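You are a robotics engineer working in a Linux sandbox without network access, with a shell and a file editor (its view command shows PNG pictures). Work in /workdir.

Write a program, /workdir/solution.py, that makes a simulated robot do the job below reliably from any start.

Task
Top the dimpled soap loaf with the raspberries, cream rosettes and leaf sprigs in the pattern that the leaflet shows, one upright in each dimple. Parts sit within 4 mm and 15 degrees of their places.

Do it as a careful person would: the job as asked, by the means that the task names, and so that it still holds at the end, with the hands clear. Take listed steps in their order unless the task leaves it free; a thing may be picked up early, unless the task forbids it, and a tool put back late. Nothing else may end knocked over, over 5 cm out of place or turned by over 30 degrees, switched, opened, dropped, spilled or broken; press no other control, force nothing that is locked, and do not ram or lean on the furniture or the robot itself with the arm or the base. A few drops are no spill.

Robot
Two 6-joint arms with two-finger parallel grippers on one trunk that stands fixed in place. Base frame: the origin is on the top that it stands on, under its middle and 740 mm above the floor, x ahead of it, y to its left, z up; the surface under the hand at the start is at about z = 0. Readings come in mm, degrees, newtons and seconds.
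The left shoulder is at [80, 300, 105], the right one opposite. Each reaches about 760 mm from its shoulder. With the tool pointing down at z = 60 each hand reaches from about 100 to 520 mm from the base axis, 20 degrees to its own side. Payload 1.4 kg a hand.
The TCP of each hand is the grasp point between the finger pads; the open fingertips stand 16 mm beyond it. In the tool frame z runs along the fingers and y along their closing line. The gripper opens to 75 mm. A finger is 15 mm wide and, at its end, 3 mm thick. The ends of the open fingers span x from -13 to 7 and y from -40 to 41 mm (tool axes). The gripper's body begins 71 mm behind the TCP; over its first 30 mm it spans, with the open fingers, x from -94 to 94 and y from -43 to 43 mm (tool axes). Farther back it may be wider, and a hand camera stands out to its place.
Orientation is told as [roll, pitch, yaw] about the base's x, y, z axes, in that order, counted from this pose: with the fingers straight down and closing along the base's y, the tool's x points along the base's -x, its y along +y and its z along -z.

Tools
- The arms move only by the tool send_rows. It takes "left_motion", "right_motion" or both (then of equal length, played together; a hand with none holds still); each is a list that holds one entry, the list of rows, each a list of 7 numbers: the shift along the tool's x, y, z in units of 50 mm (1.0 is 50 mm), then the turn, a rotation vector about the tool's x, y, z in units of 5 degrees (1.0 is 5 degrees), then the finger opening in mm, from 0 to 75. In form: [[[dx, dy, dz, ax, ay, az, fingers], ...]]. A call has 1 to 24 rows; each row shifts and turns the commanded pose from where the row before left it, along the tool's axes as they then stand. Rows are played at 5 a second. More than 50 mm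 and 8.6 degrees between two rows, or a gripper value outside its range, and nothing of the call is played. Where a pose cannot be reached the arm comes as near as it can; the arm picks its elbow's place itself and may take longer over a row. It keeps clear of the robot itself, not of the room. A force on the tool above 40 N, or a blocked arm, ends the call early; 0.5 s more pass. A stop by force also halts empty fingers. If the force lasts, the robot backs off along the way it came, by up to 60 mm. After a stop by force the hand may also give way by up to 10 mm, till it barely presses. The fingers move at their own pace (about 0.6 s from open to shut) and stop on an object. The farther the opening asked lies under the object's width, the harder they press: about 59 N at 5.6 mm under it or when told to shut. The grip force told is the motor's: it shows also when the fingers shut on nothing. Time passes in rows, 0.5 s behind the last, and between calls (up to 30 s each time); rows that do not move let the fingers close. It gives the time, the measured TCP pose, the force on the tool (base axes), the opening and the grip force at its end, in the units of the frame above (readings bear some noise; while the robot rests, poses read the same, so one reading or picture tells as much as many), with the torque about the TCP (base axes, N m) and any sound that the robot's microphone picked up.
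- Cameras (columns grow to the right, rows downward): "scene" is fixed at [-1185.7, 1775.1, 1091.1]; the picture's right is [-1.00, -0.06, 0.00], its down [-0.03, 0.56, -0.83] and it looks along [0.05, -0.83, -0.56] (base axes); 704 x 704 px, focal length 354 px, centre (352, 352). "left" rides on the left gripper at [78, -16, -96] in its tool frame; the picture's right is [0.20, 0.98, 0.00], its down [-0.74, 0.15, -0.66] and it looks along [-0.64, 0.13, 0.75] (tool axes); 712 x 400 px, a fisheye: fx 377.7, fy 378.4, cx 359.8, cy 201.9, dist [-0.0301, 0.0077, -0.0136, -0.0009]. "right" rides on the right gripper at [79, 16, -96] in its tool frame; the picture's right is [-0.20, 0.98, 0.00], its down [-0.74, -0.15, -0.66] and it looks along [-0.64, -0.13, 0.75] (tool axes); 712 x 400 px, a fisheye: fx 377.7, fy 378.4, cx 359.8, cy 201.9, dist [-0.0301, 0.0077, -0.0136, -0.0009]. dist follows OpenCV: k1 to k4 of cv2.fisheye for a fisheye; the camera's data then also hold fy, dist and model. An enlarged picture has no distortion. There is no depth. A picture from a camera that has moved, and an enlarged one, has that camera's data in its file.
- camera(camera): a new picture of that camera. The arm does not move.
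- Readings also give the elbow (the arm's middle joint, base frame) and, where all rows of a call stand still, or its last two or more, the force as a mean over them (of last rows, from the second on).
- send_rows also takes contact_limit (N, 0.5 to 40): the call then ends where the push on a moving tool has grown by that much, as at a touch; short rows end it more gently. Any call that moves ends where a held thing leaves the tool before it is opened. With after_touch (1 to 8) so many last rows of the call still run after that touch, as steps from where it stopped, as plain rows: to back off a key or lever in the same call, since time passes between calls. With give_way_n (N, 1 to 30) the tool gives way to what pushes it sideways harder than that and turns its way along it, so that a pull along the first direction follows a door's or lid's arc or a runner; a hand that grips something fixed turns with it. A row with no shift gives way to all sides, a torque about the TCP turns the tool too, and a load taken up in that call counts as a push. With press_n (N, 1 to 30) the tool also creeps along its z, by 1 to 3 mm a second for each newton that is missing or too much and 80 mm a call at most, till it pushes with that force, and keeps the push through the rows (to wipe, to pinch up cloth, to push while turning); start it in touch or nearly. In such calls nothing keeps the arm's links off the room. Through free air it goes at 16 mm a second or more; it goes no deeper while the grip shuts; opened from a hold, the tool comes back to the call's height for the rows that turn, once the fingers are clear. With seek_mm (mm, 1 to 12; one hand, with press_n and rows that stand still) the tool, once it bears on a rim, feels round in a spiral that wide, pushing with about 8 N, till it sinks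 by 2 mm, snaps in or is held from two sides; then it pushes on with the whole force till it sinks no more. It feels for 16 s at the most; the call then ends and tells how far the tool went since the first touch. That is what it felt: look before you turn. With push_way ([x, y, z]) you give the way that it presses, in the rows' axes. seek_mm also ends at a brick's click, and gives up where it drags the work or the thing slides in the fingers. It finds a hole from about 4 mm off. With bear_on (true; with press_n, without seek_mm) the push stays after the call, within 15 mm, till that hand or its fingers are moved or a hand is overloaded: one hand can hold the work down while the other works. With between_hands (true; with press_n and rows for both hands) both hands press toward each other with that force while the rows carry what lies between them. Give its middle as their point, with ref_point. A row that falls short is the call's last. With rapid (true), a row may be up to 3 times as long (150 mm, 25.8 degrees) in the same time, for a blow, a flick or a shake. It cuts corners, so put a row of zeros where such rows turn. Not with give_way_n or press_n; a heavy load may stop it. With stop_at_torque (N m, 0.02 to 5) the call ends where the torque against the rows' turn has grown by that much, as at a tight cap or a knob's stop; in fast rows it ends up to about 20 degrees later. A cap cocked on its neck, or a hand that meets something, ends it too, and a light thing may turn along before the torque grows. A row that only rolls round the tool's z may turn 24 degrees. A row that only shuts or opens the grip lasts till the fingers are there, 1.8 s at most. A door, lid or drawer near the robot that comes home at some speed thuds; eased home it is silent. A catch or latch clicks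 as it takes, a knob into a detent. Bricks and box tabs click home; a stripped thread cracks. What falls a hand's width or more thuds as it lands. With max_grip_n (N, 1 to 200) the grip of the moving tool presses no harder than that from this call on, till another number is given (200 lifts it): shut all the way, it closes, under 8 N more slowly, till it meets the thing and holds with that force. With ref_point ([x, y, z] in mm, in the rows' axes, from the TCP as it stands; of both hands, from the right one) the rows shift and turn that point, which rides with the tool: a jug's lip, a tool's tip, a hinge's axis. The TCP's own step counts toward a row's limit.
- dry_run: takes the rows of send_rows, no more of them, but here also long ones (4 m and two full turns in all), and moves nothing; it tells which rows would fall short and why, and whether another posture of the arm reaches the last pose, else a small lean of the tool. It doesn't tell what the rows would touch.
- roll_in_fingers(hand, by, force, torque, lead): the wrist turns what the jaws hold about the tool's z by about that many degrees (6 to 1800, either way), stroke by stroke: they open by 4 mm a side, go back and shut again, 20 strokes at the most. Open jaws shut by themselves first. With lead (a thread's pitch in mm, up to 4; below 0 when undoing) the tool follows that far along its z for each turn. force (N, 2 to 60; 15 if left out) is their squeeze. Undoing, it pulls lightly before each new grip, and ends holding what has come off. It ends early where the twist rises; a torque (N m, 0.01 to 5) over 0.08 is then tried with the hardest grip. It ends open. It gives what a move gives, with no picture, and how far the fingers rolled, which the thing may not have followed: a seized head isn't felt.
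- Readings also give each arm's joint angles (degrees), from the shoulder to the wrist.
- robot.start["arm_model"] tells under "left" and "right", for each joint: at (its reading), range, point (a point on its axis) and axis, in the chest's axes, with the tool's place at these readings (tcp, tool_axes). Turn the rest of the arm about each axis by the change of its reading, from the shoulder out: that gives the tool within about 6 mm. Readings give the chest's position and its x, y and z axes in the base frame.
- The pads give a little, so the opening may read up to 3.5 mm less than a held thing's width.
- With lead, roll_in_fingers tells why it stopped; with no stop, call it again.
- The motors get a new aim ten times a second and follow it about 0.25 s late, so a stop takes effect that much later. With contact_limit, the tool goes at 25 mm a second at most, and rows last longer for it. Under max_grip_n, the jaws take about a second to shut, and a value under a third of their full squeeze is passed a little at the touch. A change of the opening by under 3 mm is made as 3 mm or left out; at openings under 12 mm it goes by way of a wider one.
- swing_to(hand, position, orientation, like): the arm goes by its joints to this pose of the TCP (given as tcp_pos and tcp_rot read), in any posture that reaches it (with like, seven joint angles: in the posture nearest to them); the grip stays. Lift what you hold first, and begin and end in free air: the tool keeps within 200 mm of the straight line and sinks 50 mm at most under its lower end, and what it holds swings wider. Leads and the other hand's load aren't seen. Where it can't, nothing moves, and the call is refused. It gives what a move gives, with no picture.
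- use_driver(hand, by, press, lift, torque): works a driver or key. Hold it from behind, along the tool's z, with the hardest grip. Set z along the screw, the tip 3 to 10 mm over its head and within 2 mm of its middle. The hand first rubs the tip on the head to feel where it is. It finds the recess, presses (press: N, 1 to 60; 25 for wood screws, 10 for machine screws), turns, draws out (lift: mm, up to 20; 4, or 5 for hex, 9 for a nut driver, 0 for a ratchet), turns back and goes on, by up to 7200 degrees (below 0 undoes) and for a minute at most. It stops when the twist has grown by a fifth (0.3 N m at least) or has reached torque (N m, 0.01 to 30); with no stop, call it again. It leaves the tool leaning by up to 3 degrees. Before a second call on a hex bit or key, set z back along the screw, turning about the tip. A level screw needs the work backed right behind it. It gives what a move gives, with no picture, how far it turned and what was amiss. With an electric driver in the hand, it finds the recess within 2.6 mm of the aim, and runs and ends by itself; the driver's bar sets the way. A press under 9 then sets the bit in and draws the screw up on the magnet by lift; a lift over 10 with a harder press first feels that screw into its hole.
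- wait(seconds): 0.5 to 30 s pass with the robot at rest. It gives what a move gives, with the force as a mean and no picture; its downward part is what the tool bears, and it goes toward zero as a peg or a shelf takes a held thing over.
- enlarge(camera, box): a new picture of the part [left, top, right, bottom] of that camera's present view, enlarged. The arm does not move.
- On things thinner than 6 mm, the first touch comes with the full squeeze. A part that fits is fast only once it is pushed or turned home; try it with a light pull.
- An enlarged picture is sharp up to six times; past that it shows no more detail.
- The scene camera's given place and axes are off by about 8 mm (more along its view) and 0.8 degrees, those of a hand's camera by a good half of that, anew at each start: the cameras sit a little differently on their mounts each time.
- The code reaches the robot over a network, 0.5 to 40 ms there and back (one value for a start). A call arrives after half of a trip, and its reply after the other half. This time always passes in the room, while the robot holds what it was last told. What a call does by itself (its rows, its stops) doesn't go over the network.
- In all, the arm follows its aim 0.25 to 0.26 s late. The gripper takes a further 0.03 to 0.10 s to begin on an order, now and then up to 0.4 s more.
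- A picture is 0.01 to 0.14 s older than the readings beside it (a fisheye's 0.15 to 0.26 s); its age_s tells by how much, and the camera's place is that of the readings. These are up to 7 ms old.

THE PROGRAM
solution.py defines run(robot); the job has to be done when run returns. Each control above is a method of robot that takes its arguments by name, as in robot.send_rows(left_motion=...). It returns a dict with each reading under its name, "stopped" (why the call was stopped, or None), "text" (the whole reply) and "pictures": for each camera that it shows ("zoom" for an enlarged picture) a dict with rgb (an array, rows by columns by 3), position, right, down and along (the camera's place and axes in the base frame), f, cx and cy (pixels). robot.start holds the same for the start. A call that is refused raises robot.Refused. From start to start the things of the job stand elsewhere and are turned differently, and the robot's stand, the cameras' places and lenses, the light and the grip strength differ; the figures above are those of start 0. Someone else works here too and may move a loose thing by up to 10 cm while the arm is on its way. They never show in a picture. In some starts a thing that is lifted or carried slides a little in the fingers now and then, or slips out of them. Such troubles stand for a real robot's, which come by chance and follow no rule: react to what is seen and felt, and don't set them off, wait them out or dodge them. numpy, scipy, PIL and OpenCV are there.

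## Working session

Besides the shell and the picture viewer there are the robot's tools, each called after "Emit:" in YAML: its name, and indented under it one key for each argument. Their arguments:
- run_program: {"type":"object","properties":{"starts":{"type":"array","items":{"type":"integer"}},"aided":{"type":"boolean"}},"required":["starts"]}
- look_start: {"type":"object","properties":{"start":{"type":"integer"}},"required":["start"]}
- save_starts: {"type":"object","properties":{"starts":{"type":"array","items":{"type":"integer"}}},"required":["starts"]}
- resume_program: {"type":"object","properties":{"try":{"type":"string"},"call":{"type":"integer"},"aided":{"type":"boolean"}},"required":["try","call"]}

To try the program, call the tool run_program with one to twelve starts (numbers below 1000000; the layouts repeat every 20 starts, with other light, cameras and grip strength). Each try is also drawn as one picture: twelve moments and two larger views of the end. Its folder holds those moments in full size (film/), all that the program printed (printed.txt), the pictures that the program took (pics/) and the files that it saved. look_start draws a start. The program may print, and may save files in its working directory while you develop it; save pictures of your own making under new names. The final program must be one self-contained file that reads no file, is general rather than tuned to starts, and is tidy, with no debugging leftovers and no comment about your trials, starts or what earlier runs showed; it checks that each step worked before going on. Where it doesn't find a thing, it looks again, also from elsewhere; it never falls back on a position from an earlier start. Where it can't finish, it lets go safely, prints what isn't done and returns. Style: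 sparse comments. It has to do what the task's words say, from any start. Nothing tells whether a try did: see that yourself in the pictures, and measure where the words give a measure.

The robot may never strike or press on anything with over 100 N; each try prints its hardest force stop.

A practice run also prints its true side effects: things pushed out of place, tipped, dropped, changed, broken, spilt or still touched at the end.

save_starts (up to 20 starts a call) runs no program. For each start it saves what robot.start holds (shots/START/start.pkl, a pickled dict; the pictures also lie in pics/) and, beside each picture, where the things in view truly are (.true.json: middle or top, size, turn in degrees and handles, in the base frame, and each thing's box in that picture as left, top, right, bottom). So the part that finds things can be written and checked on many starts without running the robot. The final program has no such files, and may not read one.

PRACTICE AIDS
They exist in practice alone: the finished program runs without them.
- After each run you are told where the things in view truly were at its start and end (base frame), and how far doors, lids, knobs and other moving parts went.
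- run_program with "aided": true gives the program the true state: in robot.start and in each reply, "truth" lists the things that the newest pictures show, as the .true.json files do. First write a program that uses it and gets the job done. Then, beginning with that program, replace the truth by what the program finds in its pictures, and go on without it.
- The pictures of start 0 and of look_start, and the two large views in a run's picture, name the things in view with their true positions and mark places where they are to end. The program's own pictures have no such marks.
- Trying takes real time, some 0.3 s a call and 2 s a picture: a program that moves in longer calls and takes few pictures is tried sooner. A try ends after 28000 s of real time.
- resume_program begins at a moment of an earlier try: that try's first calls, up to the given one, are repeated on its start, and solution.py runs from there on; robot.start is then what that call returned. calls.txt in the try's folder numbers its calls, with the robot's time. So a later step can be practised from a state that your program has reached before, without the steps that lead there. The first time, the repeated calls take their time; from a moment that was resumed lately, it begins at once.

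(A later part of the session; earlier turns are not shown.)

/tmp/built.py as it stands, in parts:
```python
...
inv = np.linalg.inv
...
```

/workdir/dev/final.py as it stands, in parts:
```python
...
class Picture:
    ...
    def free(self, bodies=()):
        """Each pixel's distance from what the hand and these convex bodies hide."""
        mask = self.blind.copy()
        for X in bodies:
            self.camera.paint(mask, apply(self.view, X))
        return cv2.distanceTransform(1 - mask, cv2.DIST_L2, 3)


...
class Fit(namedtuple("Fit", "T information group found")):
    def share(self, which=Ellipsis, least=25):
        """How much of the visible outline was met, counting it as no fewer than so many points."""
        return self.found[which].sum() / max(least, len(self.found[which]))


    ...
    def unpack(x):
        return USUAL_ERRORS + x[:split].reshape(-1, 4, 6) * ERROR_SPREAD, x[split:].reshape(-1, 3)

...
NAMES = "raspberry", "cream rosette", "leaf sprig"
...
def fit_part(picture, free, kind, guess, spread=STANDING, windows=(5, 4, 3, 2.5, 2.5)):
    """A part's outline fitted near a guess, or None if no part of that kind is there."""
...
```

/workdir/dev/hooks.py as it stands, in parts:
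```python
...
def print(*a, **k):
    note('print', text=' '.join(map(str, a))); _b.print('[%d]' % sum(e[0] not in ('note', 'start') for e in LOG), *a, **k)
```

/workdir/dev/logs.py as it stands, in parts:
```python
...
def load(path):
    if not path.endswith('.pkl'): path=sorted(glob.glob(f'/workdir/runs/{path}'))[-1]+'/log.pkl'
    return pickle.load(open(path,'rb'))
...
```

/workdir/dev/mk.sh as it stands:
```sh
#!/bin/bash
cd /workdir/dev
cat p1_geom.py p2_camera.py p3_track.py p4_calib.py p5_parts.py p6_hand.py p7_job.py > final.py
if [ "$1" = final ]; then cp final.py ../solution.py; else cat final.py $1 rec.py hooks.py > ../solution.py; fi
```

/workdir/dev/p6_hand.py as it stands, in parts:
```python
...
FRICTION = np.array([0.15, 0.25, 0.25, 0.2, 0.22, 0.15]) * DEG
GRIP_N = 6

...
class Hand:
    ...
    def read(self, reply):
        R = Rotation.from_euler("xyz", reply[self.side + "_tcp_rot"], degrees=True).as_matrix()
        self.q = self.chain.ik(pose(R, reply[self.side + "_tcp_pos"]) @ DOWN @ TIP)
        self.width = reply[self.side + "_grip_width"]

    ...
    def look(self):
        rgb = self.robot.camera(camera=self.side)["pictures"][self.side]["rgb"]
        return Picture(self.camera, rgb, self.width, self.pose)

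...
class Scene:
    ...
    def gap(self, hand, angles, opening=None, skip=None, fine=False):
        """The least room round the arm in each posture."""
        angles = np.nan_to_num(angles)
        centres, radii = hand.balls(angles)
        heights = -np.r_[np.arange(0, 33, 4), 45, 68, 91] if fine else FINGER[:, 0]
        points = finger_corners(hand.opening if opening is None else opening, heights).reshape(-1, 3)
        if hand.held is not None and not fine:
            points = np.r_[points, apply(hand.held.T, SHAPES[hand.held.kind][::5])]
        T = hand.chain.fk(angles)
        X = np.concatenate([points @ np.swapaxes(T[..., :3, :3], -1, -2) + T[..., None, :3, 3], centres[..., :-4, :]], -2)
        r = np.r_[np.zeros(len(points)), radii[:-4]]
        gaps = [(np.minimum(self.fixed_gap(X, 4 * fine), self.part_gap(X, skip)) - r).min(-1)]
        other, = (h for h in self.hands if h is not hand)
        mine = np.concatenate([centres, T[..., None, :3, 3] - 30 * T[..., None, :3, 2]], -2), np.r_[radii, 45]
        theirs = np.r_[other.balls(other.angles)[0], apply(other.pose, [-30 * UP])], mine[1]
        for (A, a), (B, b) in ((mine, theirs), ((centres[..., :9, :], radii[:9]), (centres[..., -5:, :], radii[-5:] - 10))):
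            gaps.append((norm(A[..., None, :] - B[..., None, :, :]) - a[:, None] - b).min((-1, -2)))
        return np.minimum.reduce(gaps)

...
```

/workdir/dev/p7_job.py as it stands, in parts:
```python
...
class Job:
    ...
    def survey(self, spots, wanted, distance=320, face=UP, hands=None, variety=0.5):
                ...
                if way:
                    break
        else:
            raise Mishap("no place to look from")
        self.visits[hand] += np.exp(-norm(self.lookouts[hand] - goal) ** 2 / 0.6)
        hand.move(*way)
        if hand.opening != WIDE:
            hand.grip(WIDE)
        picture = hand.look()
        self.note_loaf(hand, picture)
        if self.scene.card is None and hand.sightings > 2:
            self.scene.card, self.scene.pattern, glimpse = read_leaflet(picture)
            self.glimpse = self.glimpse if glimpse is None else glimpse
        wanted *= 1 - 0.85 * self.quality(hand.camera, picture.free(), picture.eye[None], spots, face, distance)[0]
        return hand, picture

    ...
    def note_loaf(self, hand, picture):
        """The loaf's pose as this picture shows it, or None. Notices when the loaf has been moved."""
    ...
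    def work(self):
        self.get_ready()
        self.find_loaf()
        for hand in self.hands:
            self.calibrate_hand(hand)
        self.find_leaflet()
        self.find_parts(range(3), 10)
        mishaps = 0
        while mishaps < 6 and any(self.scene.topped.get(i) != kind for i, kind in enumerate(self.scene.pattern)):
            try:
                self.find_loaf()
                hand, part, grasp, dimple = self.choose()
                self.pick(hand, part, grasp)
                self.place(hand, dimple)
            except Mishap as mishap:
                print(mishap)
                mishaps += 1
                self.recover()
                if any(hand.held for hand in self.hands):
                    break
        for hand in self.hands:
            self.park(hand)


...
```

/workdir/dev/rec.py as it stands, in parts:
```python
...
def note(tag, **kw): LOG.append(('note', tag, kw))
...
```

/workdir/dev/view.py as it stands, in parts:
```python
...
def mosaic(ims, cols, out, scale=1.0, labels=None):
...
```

```bash
cd /workdir/dev && python a1.py 007_start3 179 198 | cut -c1-170; cat > pv.py <<'EOF'
import sys; from logs import *; from view import mosaic
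def pics(run):
    L=load(run); n=0; out={}
    for t,kw,r in L:
        if t not in('note','start'): n+=1
        if t in('camera','enlarge'): out[n]=r
    return out
if __name__=='__main__':
    P=pics(sys.argv[1]); ns=[int(x) for x in sys.argv[3:]]
    ims=[list(unpack(P[n])['pictures'].values())[0]['rgb'] for n in ns]
    mode=sys.argv[2]
    if mode=='c': mosaic([im[30:260,215:505] for im in ims],min(3,len(ims)),'../pics/v.png',1.8,ns)
    elif mode=='z': mosaic([im[70:210,270:450] for im in ims],min(4,len(ims)),'../pics/v.png',2.2,ns)
    else: mosaic(ims,2,'../pics/v.png',1,ns)
EOF
python pv.py 007_start3 c 181 190 193 198 215 233
```

```text
179 loaf [-0.8  0.2  0.2] 199 1
179 part 0 place (array([305.4, 129.2,  75. ]), array([1.5, 1. , 0. ]), np.float64(1.0))
179 PRINT raspberry 10 (array([1.5, 1. ]), np.float64(1.0))
179 pick {'side': 'left', 'kind': 0, 'T': array([321.7, 332.9,   4. ])}
180    rows 16 F [-2.9 -0.6 -1.5] w 30.0 g 0.1  
180 move left travel<pick pos [319.7 333.7  44.6] ('err', array([-2. ,  0.8, -1.9]), array([-0. ,  0.3,  0. ])) bias [ 1.6  2.1 -2.6  1.9  1.7  0.7]
182    rows 3 F [-0.2  0.2  1. ] w 30.0 g 0.1  
182 move left reach<pick pos [320.1 332.   36.5] ('err', array([-1.2, -0.8, -0. ]), array([-0.1,  0.2, -0. ])) bias [ 1.1  2.  -2.4  2.7  1.3  0.1]
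183    rows 2 F [ 0.9  0.4 -0.4] w 30.0 g 0.0  
183 move left reach<pick pos [321.8 332.3  36.2] ('err', array([ 0.5, -0.5, -0.3]), array([-0.1, -0.2,  0.1])) bias [ 1.1  2.  -2.4  2.7  1.3  0.1]
184    rows 5 F [ 0.8 -0.9  0.7] w 30.0 g 0.0  
184 move left reach<pick pos [320.7 332.9  10.1] ('err', array([-0.6,  0.1, -0.4]), array([0.1, 0. , 0. ])) bias [ 1.3  1.8 -1.9  2.4  1.5  0.4]
185    rows 2 F [-0.7  0.2 -0.8] w 30.0 g 0.0  
185 move left reach<pick pos [321.3 332.3  11. ] ('err', array([-0. , -0.5,  0.5]), array([-0.1,  0.1, -0.1])) bias [ 1.3  1.8 -1.9  2.4  1.5  0.4]
186    rows 2 F [ 0.8 -0.6  0.2] w 30.0 g 0.1  
186 move left reach<pick pos [321.2 332.3  10.6] ('err', array([-0.1, -0.5,  0.1]), array([-0.1,  0. , -0.1])) bias [ 1.3  1.8 -1.9  2.4  1.5  0.4]
187    rows 5 F [ 0.9 -0.3  0.2] w 20.1 g 6.6  
187 grip 0 20.1 pick
188    rows 6 F [-0.2  0.4 -1. ] w 20.1 g 6.2  
188 move left pick pos [321.6 332.5  38.1] ('err', array([ 0.3, -0. , -0.5]), array([-0. ,  0.2, -0. ])) bias [ 0.9  2.7 -2.5  2.7  1.5  0.3]
188 place {'side': 'left', 'kind': 0, 'dimple': 4, 'grip': array([1.2, 0. , 6.5])}
189    rows 14 F [ 3.3 -0.8  2. ] w 20.1 g 5.9  
189 move left travel<place pos [277.8 145.  120.9]  bias [ 1.4  3.1 -3.6  3.4  0.9  0.7]
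190 loaf [-1.  -0.5 -0.4] 205 1
190 part 0 check_grip<place (array([278.4, 145. , 115.6]), array([0.5, 0.1, 1.1]), np.float64(0.92))
191    rows 6 F [ 0.3 -0.9  0.9] w 20.1 g 6.1  
191 move left reach<place pos [277.1 143.8  92.6] ('err', array([0.3, 0.3, 1.7]), array([-0. ,  0. , -0.3])) bias [ 1.7  3.1 -4.8  4.6  1.1  0.2]
192    rows 2 F [ 0.6 -0.2  0.7] w 20.1 g 5.8  
192 move left reach<place pos [276.5 143.4  89.6] ('err', array([-0.2, -0.1, -1.3]), array([0., 0., 0.])) bias [ 1.7  3.1 -4.8  4.6  1.1  0.2]
193 loaf [-0.6 -0.6 -0.3] 209 1
193 part 0 check_grip<place (array([277. , 143.5,  84.1]), array([0.5, 0.1, 1. ]), np.float64(0.95))
194    rows 4 F [ 0.5 -1.   1. ] w 20.1 g 6.0  
194 move left reach<place pos [277.2 144.   82.5] ('err', array([ 0. , -0.1,  0.7]), array([-0.2,  0. ,  0.2])) bias [ 1.3  3.5 -5.6  5.4  0.6  0.5]
195    rows 3 F [ 0.3 -1.2  1.9] w 20.1 g 6.3  
195 move left reach<place pos [277.  144.1  82. ] ('err', array([-0.2,  0. ,  0.2]), array([ 0.3,  0. , -0.3])) bias [ 1.3  3.5 -5.6  5.4  0.6  0.5]
196    rows 5 F [ 0.3 -0.7  1.1] w 27.0 g 0.1  
196 grip 27.1 27.0 place
197    rows 6 F [-2.4  1.3 -2.1] w 27.0 g 0.1  
197 move left place pos [278.9 144.2 112.2] ('err', array([ 1.3, -0.5,  1.1]), array([ 0.2, -0.3, -0.1])) bias [ 1.6  3.2 -6.1  4.9  0.7  0.6]
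198 loaf [-1.2 -0.7  0.7] 217 1
198 part 0 place (array([278.5, 143.6,  75.4]), array([-0. , -1.3,  0. ]), np.float64(0.99))
198 PRINT raspberry 4 (array([-0. , -1.3]), np.float64(0.99))
198 pick {'side': 'left', 'kind': 0, 'T': array([365.6, 368.2,   4. ])}
```

View /workdir/pics/v.png

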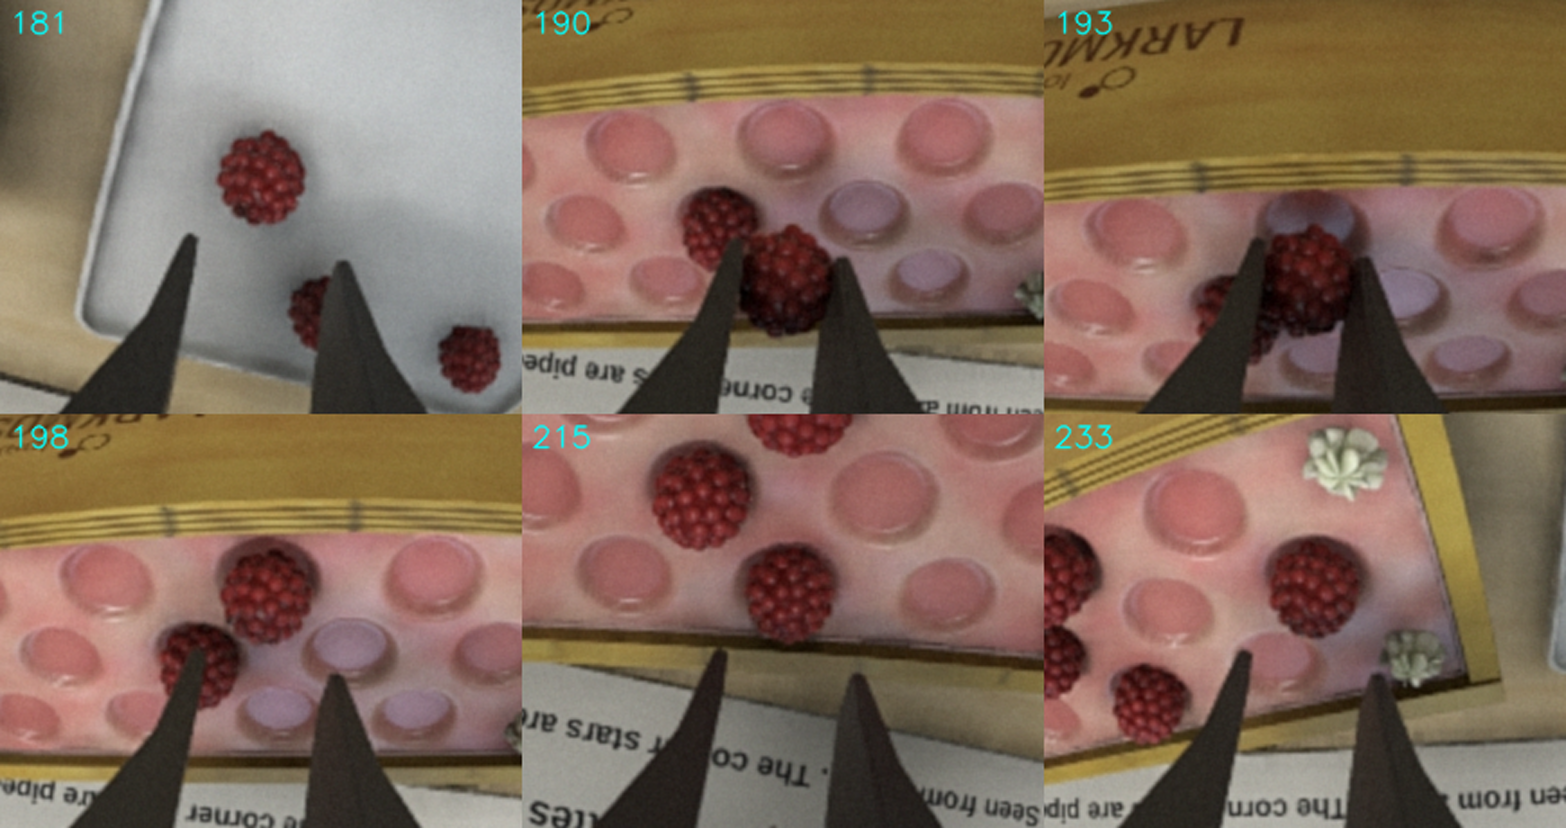

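```bash
cd /workdir/dev && python - <<'EOF'
import re
s=open('p6_hand.py').read()
s=s.replace("GRIP_N = 6","GRIP_N = 4")
s=s.replace("""        for (A, a), (B, b) in ((mine, theirs), ((centres[..., :9, :], radii[:9]), (centres[..., -5:, :], radii[-5:] - 10))):
""","""        own = (centres[..., :9, :], radii[:9]), (centres[..., -5:, :], radii[-5:] - 10)
        for (A, a), (B, b) in [own] if fine else [own, (mine, theirs)]:
""")
open('p6_hand.py','w').write(s)
s=open('p7_job.py').read()
s=s.replace("while mishaps < 6","while mishaps < 10")
s=s.replace("""        picture = hand.look()
        here = self.note_loaf(hand, picture)
        seat = scene.seat(dimple, here)
        fit = fit_part(picture, picture.free(), kind, seat)
        print(NAMES[kind], dimple, None if fit is None else (np.round((inv(seat) @ fit.T)[:2, 3], 1), round(fit.share(), 2)))
""","""        picture = hand.look()
        here = self.note_loaf(hand, picture)
        seat = scene.seat(dimple, here)
        fit = fit_part(picture, picture.free(), kind, seat)
        note('seated', side=hand.side, kind=kind, dimple=dimple, seat=seat, T=fit and fit.T, hand=picture.hand)
""")
open('p7_job.py','w').write(s)
EOF
./mk.sh
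```

```text
(no output)
```

Emit:
run_program:
  starts: [0,1,2,5,7,9,13,16]
  aided: true

```text
start 0: the program ran to its end; ended at 715 s after 412 calls; force stops 0; side effects: none; picture: runs/009_start0/film.png
truly, at the start (base frame, mm): dimpled soap loaf middle [247.0, -66.0, 44.0], turned 110.0 degrees; raspberry embed middle [322.0, 190.0, 14.0], turned -65.0 degrees; raspberry embed middle [272.0, 281.0, 14.0], turned 51.0 degrees; raspberry embed middle [272.0, 235.0, 14.0], turned 98.0 degrees; raspberry embed middle [272.0, 189.0, 14.0], turned 145.0 degrees; raspberry embed middle [318.0, 281.0, 14.0], turned -168.0 degrees; raspberry embed middle [318.0, 235.0, 14.0], turned -121.0 degrees; cream rosette middle [223.0, -299.0, 15.0], turned -90.0 degrees; cream rosette middle [223.0, -345.0, 15.0], turned -43.0 degrees; cream rosette middle [223.0, -391.0, 15.0], turned 4.0 degrees; cream rosette middle [269.0, -299.0, 15.0], turned 51.0 degrees; cream rosette middle [269.0, -345.0, 15.0], turned 98.0 degrees; cream rosette middle [269.0, -391.0, 15.0], turned 145.0 degrees; leaf sprig middle [317.0, -336.0, 17.0], turned -143.0 degrees; leaf sprig middle [351.0, -400.0, 17.0], turned 8.0 degrees; leaf sprig middle [315.0, -391.0, 17.0], turned 4.0 degrees
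truly, at the end (base frame, mm): dimpled soap loaf middle [247.0, -66.0, 44.0], turned 110.0 degrees; raspberry embed middle [253.0, 3.0, 85.0], turned -28.0 degrees; raspberry embed middle [204.0, 51.0, 85.0], turned -81.0 degrees; raspberry embed middle [290.0, -185.0, 83.0], turned -21.0 degrees; raspberry embed middle [296.0, -117.0, 85.0], turned 129.0 degrees; raspberry embed middle [199.0, -19.0, 86.0], turned 86.0 degrees; raspberry embed middle [234.0, -28.0, 85.0], turned -171.0 degrees; cream rosette middle [258.0, -175.0, 84.0], turned -26.0 degrees; cream rosette middle [278.0, -144.0, 84.0], turned 38.0 degrees; cream rosette middle [237.0, 43.0, 84.0], turned 89.0 degrees; cream rosette middle [215.0, -56.0, 84.0], turned 148.0 degrees; cream rosette middle [280.0, -77.0, 84.0], turned -145.0 degrees; leaf sprig middle [307.0, -156.0, 86.0], turned 44.0 degrees; rosette tray middle [292.0, -345.0, 6.0], turned -90.0 degrees; raspberry tray middle [272.0, 235.0, 6.0], turned -90.0 degrees; topping leaflet middle [548.0, -93.0, 133.0], turned -86.0 degrees
[412] real 1347 s, cpu 25 s, 1012 entries

start 1: the program ran to its end; ended at 807 s after 465 calls; force stops 0; side effects: none; picture: runs/009_start1/film.png
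truly, at the start (base frame, mm): dimpled soap loaf middle [226.0, -19.0, 44.0], turned -139.0 degrees; raspberry embed middle [226.0, 331.0, 14.0], turned -90.0 degrees; raspberry embed middle [226.0, 285.0, 14.0], turned -43.0 degrees; raspberry embed middle [272.0, 331.0, 14.0], turned 51.0 degrees; raspberry embed middle [272.0, 285.0, 14.0], turned 98.0 degrees; raspberry embed middle [272.0, 239.0, 14.0], turned 145.0 degrees; raspberry embed middle [318.0, 331.0, 14.0], turned -168.0 degrees; raspberry embed middle [318.0, 285.0, 14.0], turned -121.0 degrees; cream rosette middle [223.0, -249.0, 15.0], turned -90.0 degrees; cream rosette middle [223.0, -295.0, 15.0], turned -43.0 degrees; cream rosette middle [223.0, -341.0, 15.0], turned 4.0 degrees; cream rosette middle [269.0, -249.0, 15.0], turned 51.0 degrees; cream rosette middle [269.0, -295.0, 15.0], turned 98.0 degrees; cream rosette middle [363.0, -356.0, 15.0], turned -58.0 degrees; leaf sprig middle [315.0, -249.0, 17.0], turned -90.0 degrees; leaf sprig middle [315.0, -295.0, 17.0], turned -43.0 degrees
truly, at the end (base frame, mm): dimpled soap loaf middle [226.0, -19.0, 44.0], turned -139.0 degrees; raspberry embed middle [323.0, 63.0, 83.0], turned -155.0 degrees; raspberry embed middle [257.0, 41.0, 85.0], turned -130.0 degrees; raspberry embed middle [161.0, -42.0, 83.0], turned -30.0 degrees; raspberry embed middle [195.0, -81.0, 85.0], turned 42.0 degrees; raspberry embed middle [258.0, 6.0, 85.0], turned 81.0 degrees; raspberry embed middle [195.0, -47.0, 85.0], turned 121.0 degrees; raspberry embed middle [292.0, 0.0, 83.0], turned -164.0 degrees; cream rosette middle [224.0, 15.0, 84.0], turned 43.0 degrees; cream rosette middle [227.0, -52.0, 86.0], turned 90.0 degrees; cream rosette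 middle [129.0, -66.0, 84.0], turned 119.0 degrees; cream rosette middle [322.0, 30.0, 84.0], turned 147.0 degrees; cream rosette middle [290.0, 35.0, 84.0], turned 141.0 degrees; cream rosette middle [162.0, -73.0, 84.0], turned 39.0 degrees; leaf sprig middle [226.0, -20.0, 87.0], turned -43.0 degrees; leaf sprig middle [193.0, -12.0, 86.0], turned 40.0 degrees
[154] the left hand was stopped: stopped in row 4 (left hand): the held thing left the tool; the commanded pose is now the measured one
[218] the left hand was stopped: stopped in row 3 (left hand): the held thing left the tool; the commanded pose is now the measured one
[319] the right hand was stopped: stopped in row 5 (right hand): the held thing left the tool; the commanded pose is now the measured one
[465] real 1396 s, cpu 29 s, 1115 entries

start 2: the program ran to its end; ended at 728 s after 401 calls; force stops 0; side effects: none; picture: runs/009_start2/film.png
truly, at the start (base frame, mm): dimpled soap loaf middle [199.0, 92.0, 44.0], turned 84.0 degrees; raspberry embed middle [176.0, 431.0, 14.0], turned -90.0 degrees; raspberry embed middle [176.0, 385.0, 14.0], turned -43.0 degrees; raspberry embed middle [176.0, 339.0, 14.0], turned 4.0 degrees; raspberry embed middle [222.0, 431.0, 14.0], turned 51.0 degrees; raspberry embed middle [222.0, 385.0, 14.0], turned 98.0 degrees; raspberry embed middle [222.0, 339.0, 14.0], turned 145.0 degrees; raspberry embed middle [268.0, 431.0, 14.0], turned -168.0 degrees; raspberry embed middle [276.0, 333.0, 14.0], turned -150.0 degrees; cream rosette middle [302.0, -254.0, 15.0], turned -165.0 degrees; cream rosette middle [219.0, -195.0, 15.0], turned 98.0 degrees; cream rosette middle [219.0, -241.0, 15.0], turned 145.0 degrees; leaf sprig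 middle [265.0, -149.0, 17.0], turned -90.0 degrees; leaf sprig middle [265.0, -241.0, 17.0], turned 4.0 degrees; leaf sprig middle [311.0, -149.0, 17.0], turned 51.0 degrees; leaf sprig middle [313.0, -214.0, 17.0], turned -116.0 degrees
truly, at the end (base frame, mm): dimpled soap loaf middle [199.0, 92.0, 44.0], turned 84.0 degrees; raspberry embed middle [165.0, 33.0, 83.0], turned 173.0 degrees; raspberry embed middle [233.0, 152.0, 83.0], turned -124.0 degrees; raspberry embed middle [178.0, 338.0, 14.0], turned 4.0 degrees; raspberry embed middle [194.0, 50.0, 83.0], turned -52.0 degrees; raspberry embed middle [220.0, 27.0, 83.0], turned 8.0 degrees; raspberry embed middle [188.0, -34.0, 83.0], turned 107.0 degrees; raspberry embed middle [179.0, 158.0, 83.0], turned 136.0 degrees; raspberry embed middle [204.0, 134.0, 83.0], turned 153.0 degrees; cream rosette middle [236.0, 194.0, 84.0], turned -66.0 degrees; cream rosette middle [224.0, 68.0, 85.0], turned -173.0 degrees; cream rosette middle [173.0, -241.0, 15.0], turned 4.0 degrees; cream rosette middle [174.0, 114.0, 84.0], turned 17.0 degrees; cream rosette middle [207.0, 176.0, 84.0], turned 139.0 degrees; cream rosette middle [190.0, 7.0, 84.0], turned -140.0 degrees; leaf sprig middle [185.0, 198.0, 88.0], turned -101.0 degrees
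[254] a cream rosette is not where it was
[378] a leaf sprig is not where it was
[400] no part can be brought to its dimple
[400] no part can be brought to its dimple
[400] no part can be brought to its dimple
[400] no part can be brought to its dimple
[400] no part can be brought to its dimple
[400] no part can be brought to its dimple
[400] no part can be brought to its dimple
[400] no part can be brought to its dimple
[401] real 1292 s, cpu 27 s, 985 entries

start 5: the program ran to its end; ended at 169 s after 73 calls; force stops 0; side effects: none; picture: runs/009_start5/film.png
truly, at the start (base frame, mm): dimpled soap loaf middle [312.0, -119.0, 44.0], turned 154.0 degrees; raspberry embed middle [132.0, 46.0, 14.0], turned 49.0 degrees; raspberry embed middle [132.0, 111.0, 14.0], turned 143.0 degrees; raspberry embed middle [165.0, 78.0, 14.0], turned -170.0 degrees; raspberry embed middle [207.0, 118.0, 14.0], turned -159.0 degrees; raspberry embed middle [166.0, 162.0, 14.0], turned -67.0 degrees; cream rosette middle [472.0, -294.0, 15.0], turned -47.0 degrees; cream rosette middle [504.0, -328.0, 15.0], turned 0.0 degrees; cream rosette middle [535.0, -361.0, 15.0], turned 47.0 degrees; cream rosette middle [506.0, -263.0, 15.0], turned 94.0 degrees; cream rosette middle [537.0, -296.0, 15.0], turned 141.0 degrees; cream rosette middle [569.0, -330.0, 15.0], turned -172.0 degrees; leaf sprig middle [540.0, -231.0, 17.0], turned -47.0 degrees; leaf sprig middle [571.0, -265.0, 17.0], turned 0.0 degrees; leaf sprig middle [619.0, -283.0, 17.0], turned -43.0 degrees; leaf sprig middle [574.0, -200.0, 17.0], turned 94.0 degrees
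truly, at the end (base frame, mm): dimpled soap loaf middle [312.0, -119.0, 44.0], turned 154.0 degrees; raspberry embed middle [67.0, 111.0, 14.0], turned -45.0 degrees; raspberry embed middle [100.0, 78.0, 14.0], turned 2.0 degrees; raspberry embed middle [132.0, 46.0, 14.0], turned 49.0 degrees; raspberry embed middle [94.0, 158.0, 14.0], turned 90.0 degrees; raspberry embed middle [132.0, 111.0, 14.0], turned 143.0 degrees; raspberry embed middle [165.0, 78.0, 14.0], turned -170.0 degrees; cream rosette middle [472.0, -294.0, 15.0], turned -47.0 degrees; cream rosette middle [504.0, -328.0, 15.0], turned 0.0 degrees; cream rosette middle [535.0, -361.0, 15.0], turned 47.0 degrees; cream rosette middle [506.0, -263.0, 15.0], turned 94.0 degrees; cream rosette middle [537.0, -296.0, 15.0], turned 141.0 degrees; cream rosette middle [569.0, -330.0, 15.0], turned -172.0 degrees; leaf sprig middle [540.0, -231.0, 17.0], turned -47.0 degrees; leaf sprig middle [571.0, -265.0, 17.0], turned 0.0 degrees; leaf sprig middle [619.0, -283.0, 17.0], turned -43.0 degrees
Traceback (most recent call last):
  File "solution.py", line 1279, in run
    try: _run(Recorder(robot))
         ~~~~^^^^^^^^^^^^^^^^^
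  File "solution.py", line 1253, in run
    Job(robot).work()
    ~~~~~~~~~~~~~~~^^
  File "solution.py", line 1234, in work
    self.find_parts(range(3), 10)
    ~~~~~~~~~~~~~~~^^^^^^^^^^^^^^
  File "solution.py", line 1083, in find_parts
    self.note_parts(*self.survey(spots, wanted))
                     ~~~~~~~~~~~^^^^^^^^^^^^^^^
  File "solution.py", line 954, in survey
    self.employ(hand)
    ~~~~~~~~~~~^^^^^^
  File "solution.py", line 905, in employ
    self.park(other)
    ~~~~~~~~~^^^^^^^
  File "solution.py", line 900, in park
    self.travel(hand, self.home(hand))
    ~~~~~~~~~~~^^^^^^^^^^^^^^^^^^^^^^^
  File "solution.py", line 893, in travel
    hand.move(*way, *then)
    ~~~~~~~~~^^^^^^^^^^^^^
  File "solution.py", line 1291, in new
    r = old(*a, **k); after(r, *a, **k); return r
  File "solution.py", line 701, in move
    self.send(np.array(path))
    ~~~~~~~~~^^^^^^^^^^^^^^^^
  File "solution.py", line 673, in send
    raise Mishap(f"the {self.side} hand was stopped: {reply['stopped']}")
<run_path>.Mishap: the left hand was stopped: stopped in row 8 (left hand): the arm was blocked; the commanded pose is now the measured one
[73] real 303 s, cpu 7 s, 159 entries

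start 7: the program ran to its end; ended at 461 s after 246 calls; force stops 0; side effects: none; picture: runs/009_start7/film.png
truly, at the start (base frame, mm): dimpled soap loaf middle [184.0, 39.0, 44.0], turned -71.0 degrees; raspberry embed middle [225.0, 375.0, 14.0], turned 55.0 degrees; raspberry embed middle [228.0, 329.0, 14.0], turned 102.0 degrees; raspberry embed middle [231.0, 284.0, 14.0], turned 149.0 degrees; raspberry embed middle [271.0, 378.0, 14.0], turned -164.0 degrees; raspberry embed middle [279.0, 299.0, 14.0], turned -145.0 degrees; cream rosette middle [173.0, -199.0, 15.0], turned -90.0 degrees; cream rosette middle [173.0, -245.0, 15.0], turned -43.0 degrees; cream rosette middle [173.0, -291.0, 15.0], turned 4.0 degrees; cream rosette middle [219.0, -199.0, 15.0], turned 51.0 degrees; cream rosette middle [219.0, -245.0, 15.0], turned 98.0 degrees; cream rosette middle [219.0, -291.0, 15.0], turned 145.0 degrees; leaf sprig middle [265.0, -199.0, 17.0], turned -90.0 degrees; leaf sprig middle [265.0, -245.0, 17.0], turned -43.0 degrees; leaf sprig middle [265.0, -291.0, 17.0], turned 4.0 degrees; leaf sprig middle [304.0, -192.0, 17.0], turned 3.0 degrees
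truly, at the end (base frame, mm): dimpled soap loaf middle [184.0, 39.0, 44.0], turned -71.0 degrees; raspberry embed middle [164.0, 370.0, 14.0], turned -96.0 degrees; raspberry embed middle [182.0, 327.0, 14.0], turned -39.0 degrees; raspberry embed middle [185.0, 281.0, 14.0], turned 8.0 degrees; raspberry embed middle [225.0, 375.0, 14.0], turned 55.0 degrees; raspberry embed middle [228.0, 329.0, 14.0], turned 102.0 degrees; raspberry embed middle [231.0, 284.0, 14.0], turned 149.0 degrees; raspberry embed middle [271.0, 378.0, 14.0], turned -164.0 degrees; raspberry embed middle [279.0, 299.0, 14.0], turned -145.0 degrees; cream rosette middle [175.0, 146.0, 84.0], turned -20.0 degrees; cream rosette middle [174.0, -245.0, 15.0], turned -43.0 degrees; cream rosette middle [174.0, -291.0, 15.0], turned 4.0 degrees; cream rosette middle [216.0, 27.0, 84.0], turned 91.0 degrees; cream rosette middle [153.0, 49.0, 84.0], turned 102.0 degrees; cream rosette middle [156.0, 118.0, 84.0], turned -110.0 degrees; raspberry tray middle [228.0, 329.0, 6.0], turned -86.0 degrees
[194] a leaf sprig is not where it was
[213] a leaf sprig is not where it was
[245] no part can be brought to its dimple
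[245] no part can be brought to its dimple
[245] no part can be brought to its dimple
[245] no part can be brought to its dimple
[245] no part can be brought to its dimple
[245] no part can be brought to its dimple
[245] no part can be brought to its dimple
[245] no part can be brought to its dimple
[246] real 808 s, cpu 24 s, 602 entries

start 9: the program ran to its end; ended at 443 s after 234 calls; force stops 0; side effects: top rosette is still touched; picture: runs/009_start9/film.png
truly, at the start (base frame, mm): dimpled soap loaf middle [331.0, 53.0, 44.0], turned -88.0 degrees; raspberry embed middle [270.0, 352.0, 14.0], turned 139.0 degrees; raspberry embed middle [371.0, 286.0, 14.0], turned 70.0 degrees; raspberry embed middle [271.0, 290.0, 14.0], turned 5.0 degrees; raspberry embed middle [315.0, 383.0, 14.0], turned 52.0 degrees; raspberry embed middle [316.0, 337.0, 14.0], turned 99.0 degrees; raspberry embed middle [317.0, 291.0, 14.0], turned 146.0 degrees; raspberry embed middle [361.0, 384.0, 14.0], turned -167.0 degrees; raspberry embed middle [362.0, 338.0, 14.0], turned -120.0 degrees; cream rosette middle [273.0, -199.0, 15.0], turned -90.0 degrees; cream rosette middle [273.0, -245.0, 15.0], turned -43.0 degrees; cream rosette middle [273.0, -291.0, 15.0], turned 4.0 degrees; cream rosette middle [319.0, -199.0, 15.0], turned 51.0 degrees; cream rosette middle [319.0, -245.0, 15.0], turned 98.0 degrees; cream rosette middle [319.0, -291.0, 15.0], turned 145.0 degrees; leaf sprig middle [365.0, -199.0, 17.0], turned -90.0 degrees
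truly, at the end (base frame, mm): dimpled soap loaf middle [331.0, 53.0, 44.0], turned -88.0 degrees; raspberry embed middle [306.0, -11.0, 83.0], turned 105.0 degrees; raspberry embed middle [356.0, 118.0, 83.0], turned 67.0 degrees; raspberry embed middle [335.0, -72.0, 83.0], turned -44.0 degrees; raspberry embed middle [329.0, 95.0, 83.0], turned -14.0 degrees; raspberry embed middle [332.0, 11.0, 83.0], turned 46.0 degrees; raspberry embed middle [359.0, -8.0, 83.0], turned 116.0 degrees; raspberry embed middle [327.0, 178.0, 83.0], turned 155.0 degrees; raspberry embed middle [302.0, 115.0, 83.0], turned -136.0 degrees; cream rosette middle [273.0, -199.0, 15.0], turned -90.0 degrees; cream rosette middle [273.0, -245.0, 15.0], turned -43.0 degrees; cream rosette middle [220.0, -409.0, 150.0], turned -71.0 degrees; cream rosette middle [319.0, -199.0, 15.0], turned 51.0 degrees; cream rosette middle [319.0, -245.0, 15.0], turned 98.0 degrees; cream rosette middle [319.0, -291.0, 15.0], turned 145.0 degrees; leaf sprig middle [365.0, -199.0, 17.0], turned -90.0 degrees
[233] the dimple is out of reach
[234] real 761 s, cpu 19 s, 564 entries

start 13: the program ran to its end; ended at 774 s after 450 calls; force stops 0; side effects: none; picture: runs/009_start13/film.png
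truly, at the start (base frame, mm): dimpled soap loaf middle [227.0, 2.0, 44.0], turned 146.0 degrees; raspberry embed middle [226.0, 331.0, 14.0], turned -90.0 degrees; raspberry embed middle [226.0, 285.0, 14.0], turned -43.0 degrees; raspberry embed middle [226.0, 239.0, 14.0], turned 4.0 degrees; raspberry embed middle [272.0, 331.0, 14.0], turned 51.0 degrees; raspberry embed middle [272.0, 285.0, 14.0], turned 98.0 degrees; raspberry embed middle [272.0, 239.0, 14.0], turned 145.0 degrees; raspberry embed middle [318.0, 331.0, 14.0], turned -168.0 degrees; raspberry embed middle [318.0, 268.0, 14.0], turned -62.0 degrees; cream rosette middle [223.0, -249.0, 15.0], turned -90.0 degrees; cream rosette middle [223.0, -295.0, 15.0], turned -43.0 degrees; cream rosette middle [223.0, -341.0, 15.0], turned 4.0 degrees; cream rosette middle [269.0, -249.0, 15.0], turned 51.0 degrees; cream rosette middle [269.0, -295.0, 15.0], turned 98.0 degrees; cream rosette middle [269.0, -341.0, 15.0], turned 145.0 degrees; leaf sprig middle [315.0, -249.0, 17.0], turned -90.0 degrees
truly, at the end (base frame, mm): dimpled soap loaf middle [227.0, 2.0, 44.0], turned 146.0 degrees; raspberry embed middle [188.0, 58.0, 83.0], turned 150.0 degrees; raspberry embed middle [192.0, 24.0, 83.0], turned -130.0 degrees; raspberry embed middle [331.0, -67.0, 83.0], turned -89.0 degrees; raspberry embed middle [157.0, 11.0, 86.0], turned -67.0 degrees; raspberry embed middle [265.0, -58.0, 83.0], turned 33.0 degrees; raspberry embed middle [262.0, -23.0, 83.0], turned 101.0 degrees; raspberry embed middle [293.0, -12.0, 83.0], turned 113.0 degrees; raspberry embed middle [122.0, 70.0, 85.0], turned -140.0 degrees; leaf sprig middle [329.0, -34.0, 87.0], turned 96.0 degrees; rosette tray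 middle [292.0, -295.0, 6.0], turned -90.0 degrees; raspberry tray middle [272.0, 285.0, 6.0], turned -90.0 degrees
[176] a raspberry is not where it was
[450] real 1402 s, cpu 29 s, 1089 entries

start 16: the program ran to its end; ended at 702 s after 412 calls; force stops 0; side effects: none; picture: runs/009_start16/film.png
truly, at the start (base frame, mm): dimpled soap loaf middle [256.0, -9.0, 44.0], turned -72.0 degrees; raspberry embed middle [234.0, 317.0, 14.0], turned -90.0 degrees; raspberry embed middle [234.0, 271.0, 14.0], turned -43.0 degrees; raspberry embed middle [233.0, 225.0, 14.0], turned 4.0 degrees; raspberry embed middle [280.0, 316.0, 14.0], turned 51.0 degrees; raspberry embed middle [330.0, 226.0, 14.0], turned 136.0 degrees; raspberry embed middle [279.0, 224.0, 14.0], turned 145.0 degrees; raspberry embed middle [326.0, 316.0, 14.0], turned -168.0 degrees; raspberry embed middle [326.0, 270.0, 14.0], turned -121.0 degrees; cream rosette middle [223.0, -249.0, 15.0], turned -90.0 degrees; cream rosette middle [223.0, -295.0, 15.0], turned -43.0 degrees; cream rosette middle [223.0, -341.0, 15.0], turned 4.0 degrees; cream rosette middle [269.0, -249.0, 15.0], turned 51.0 degrees; cream rosette middle [286.0, -298.0, 15.0], turned -173.0 degrees; cream rosette middle [355.0, -250.0, 15.0], turned -117.0 degrees; leaf sprig middle [315.0, -249.0, 17.0], turned -90.0 degrees
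truly, at the end (base frame, mm): dimpled soap loaf middle [256.0, -9.0, 44.0], turned -72.0 degrees; raspberry embed middle [216.0, 112.0, 83.0], turned -177.0 degrees; raspberry embed middle [260.0, 60.0, 83.0], turned -74.0 degrees; raspberry embed middle [250.0, -75.0, 83.0], turned -57.0 degrees; raspberry embed middle [211.0, 43.0, 83.0], turned -114.0 degrees; cream rosette middle [248.0, 100.0, 85.0], turned -103.0 degrees; cream rosette middle [263.0, -117.0, 84.0], turned 16.0 degrees; cream rosette middle [283.0, -88.0, 84.0], turned 59.0 degrees; cream rosette middle [230.0, 71.0, 85.0], turned 91.0 degrees; cream rosette middle [224.0, 3.0, 86.0], turned -139.0 degrees; leaf sprig middle [197.0, 81.0, 86.0], turned -109.0 degrees; raspberry tray middle [280.0, 270.0, 6.0], turned -90.0 degrees; rosette tray middle [292.0, -295.0, 6.0], turned -90.0 degrees; topping leaflet middle [505.0, 64.0, 133.0], turned -97.0 degrees
[412] real 1226 s, cpu 24 s, 1008 entries
```

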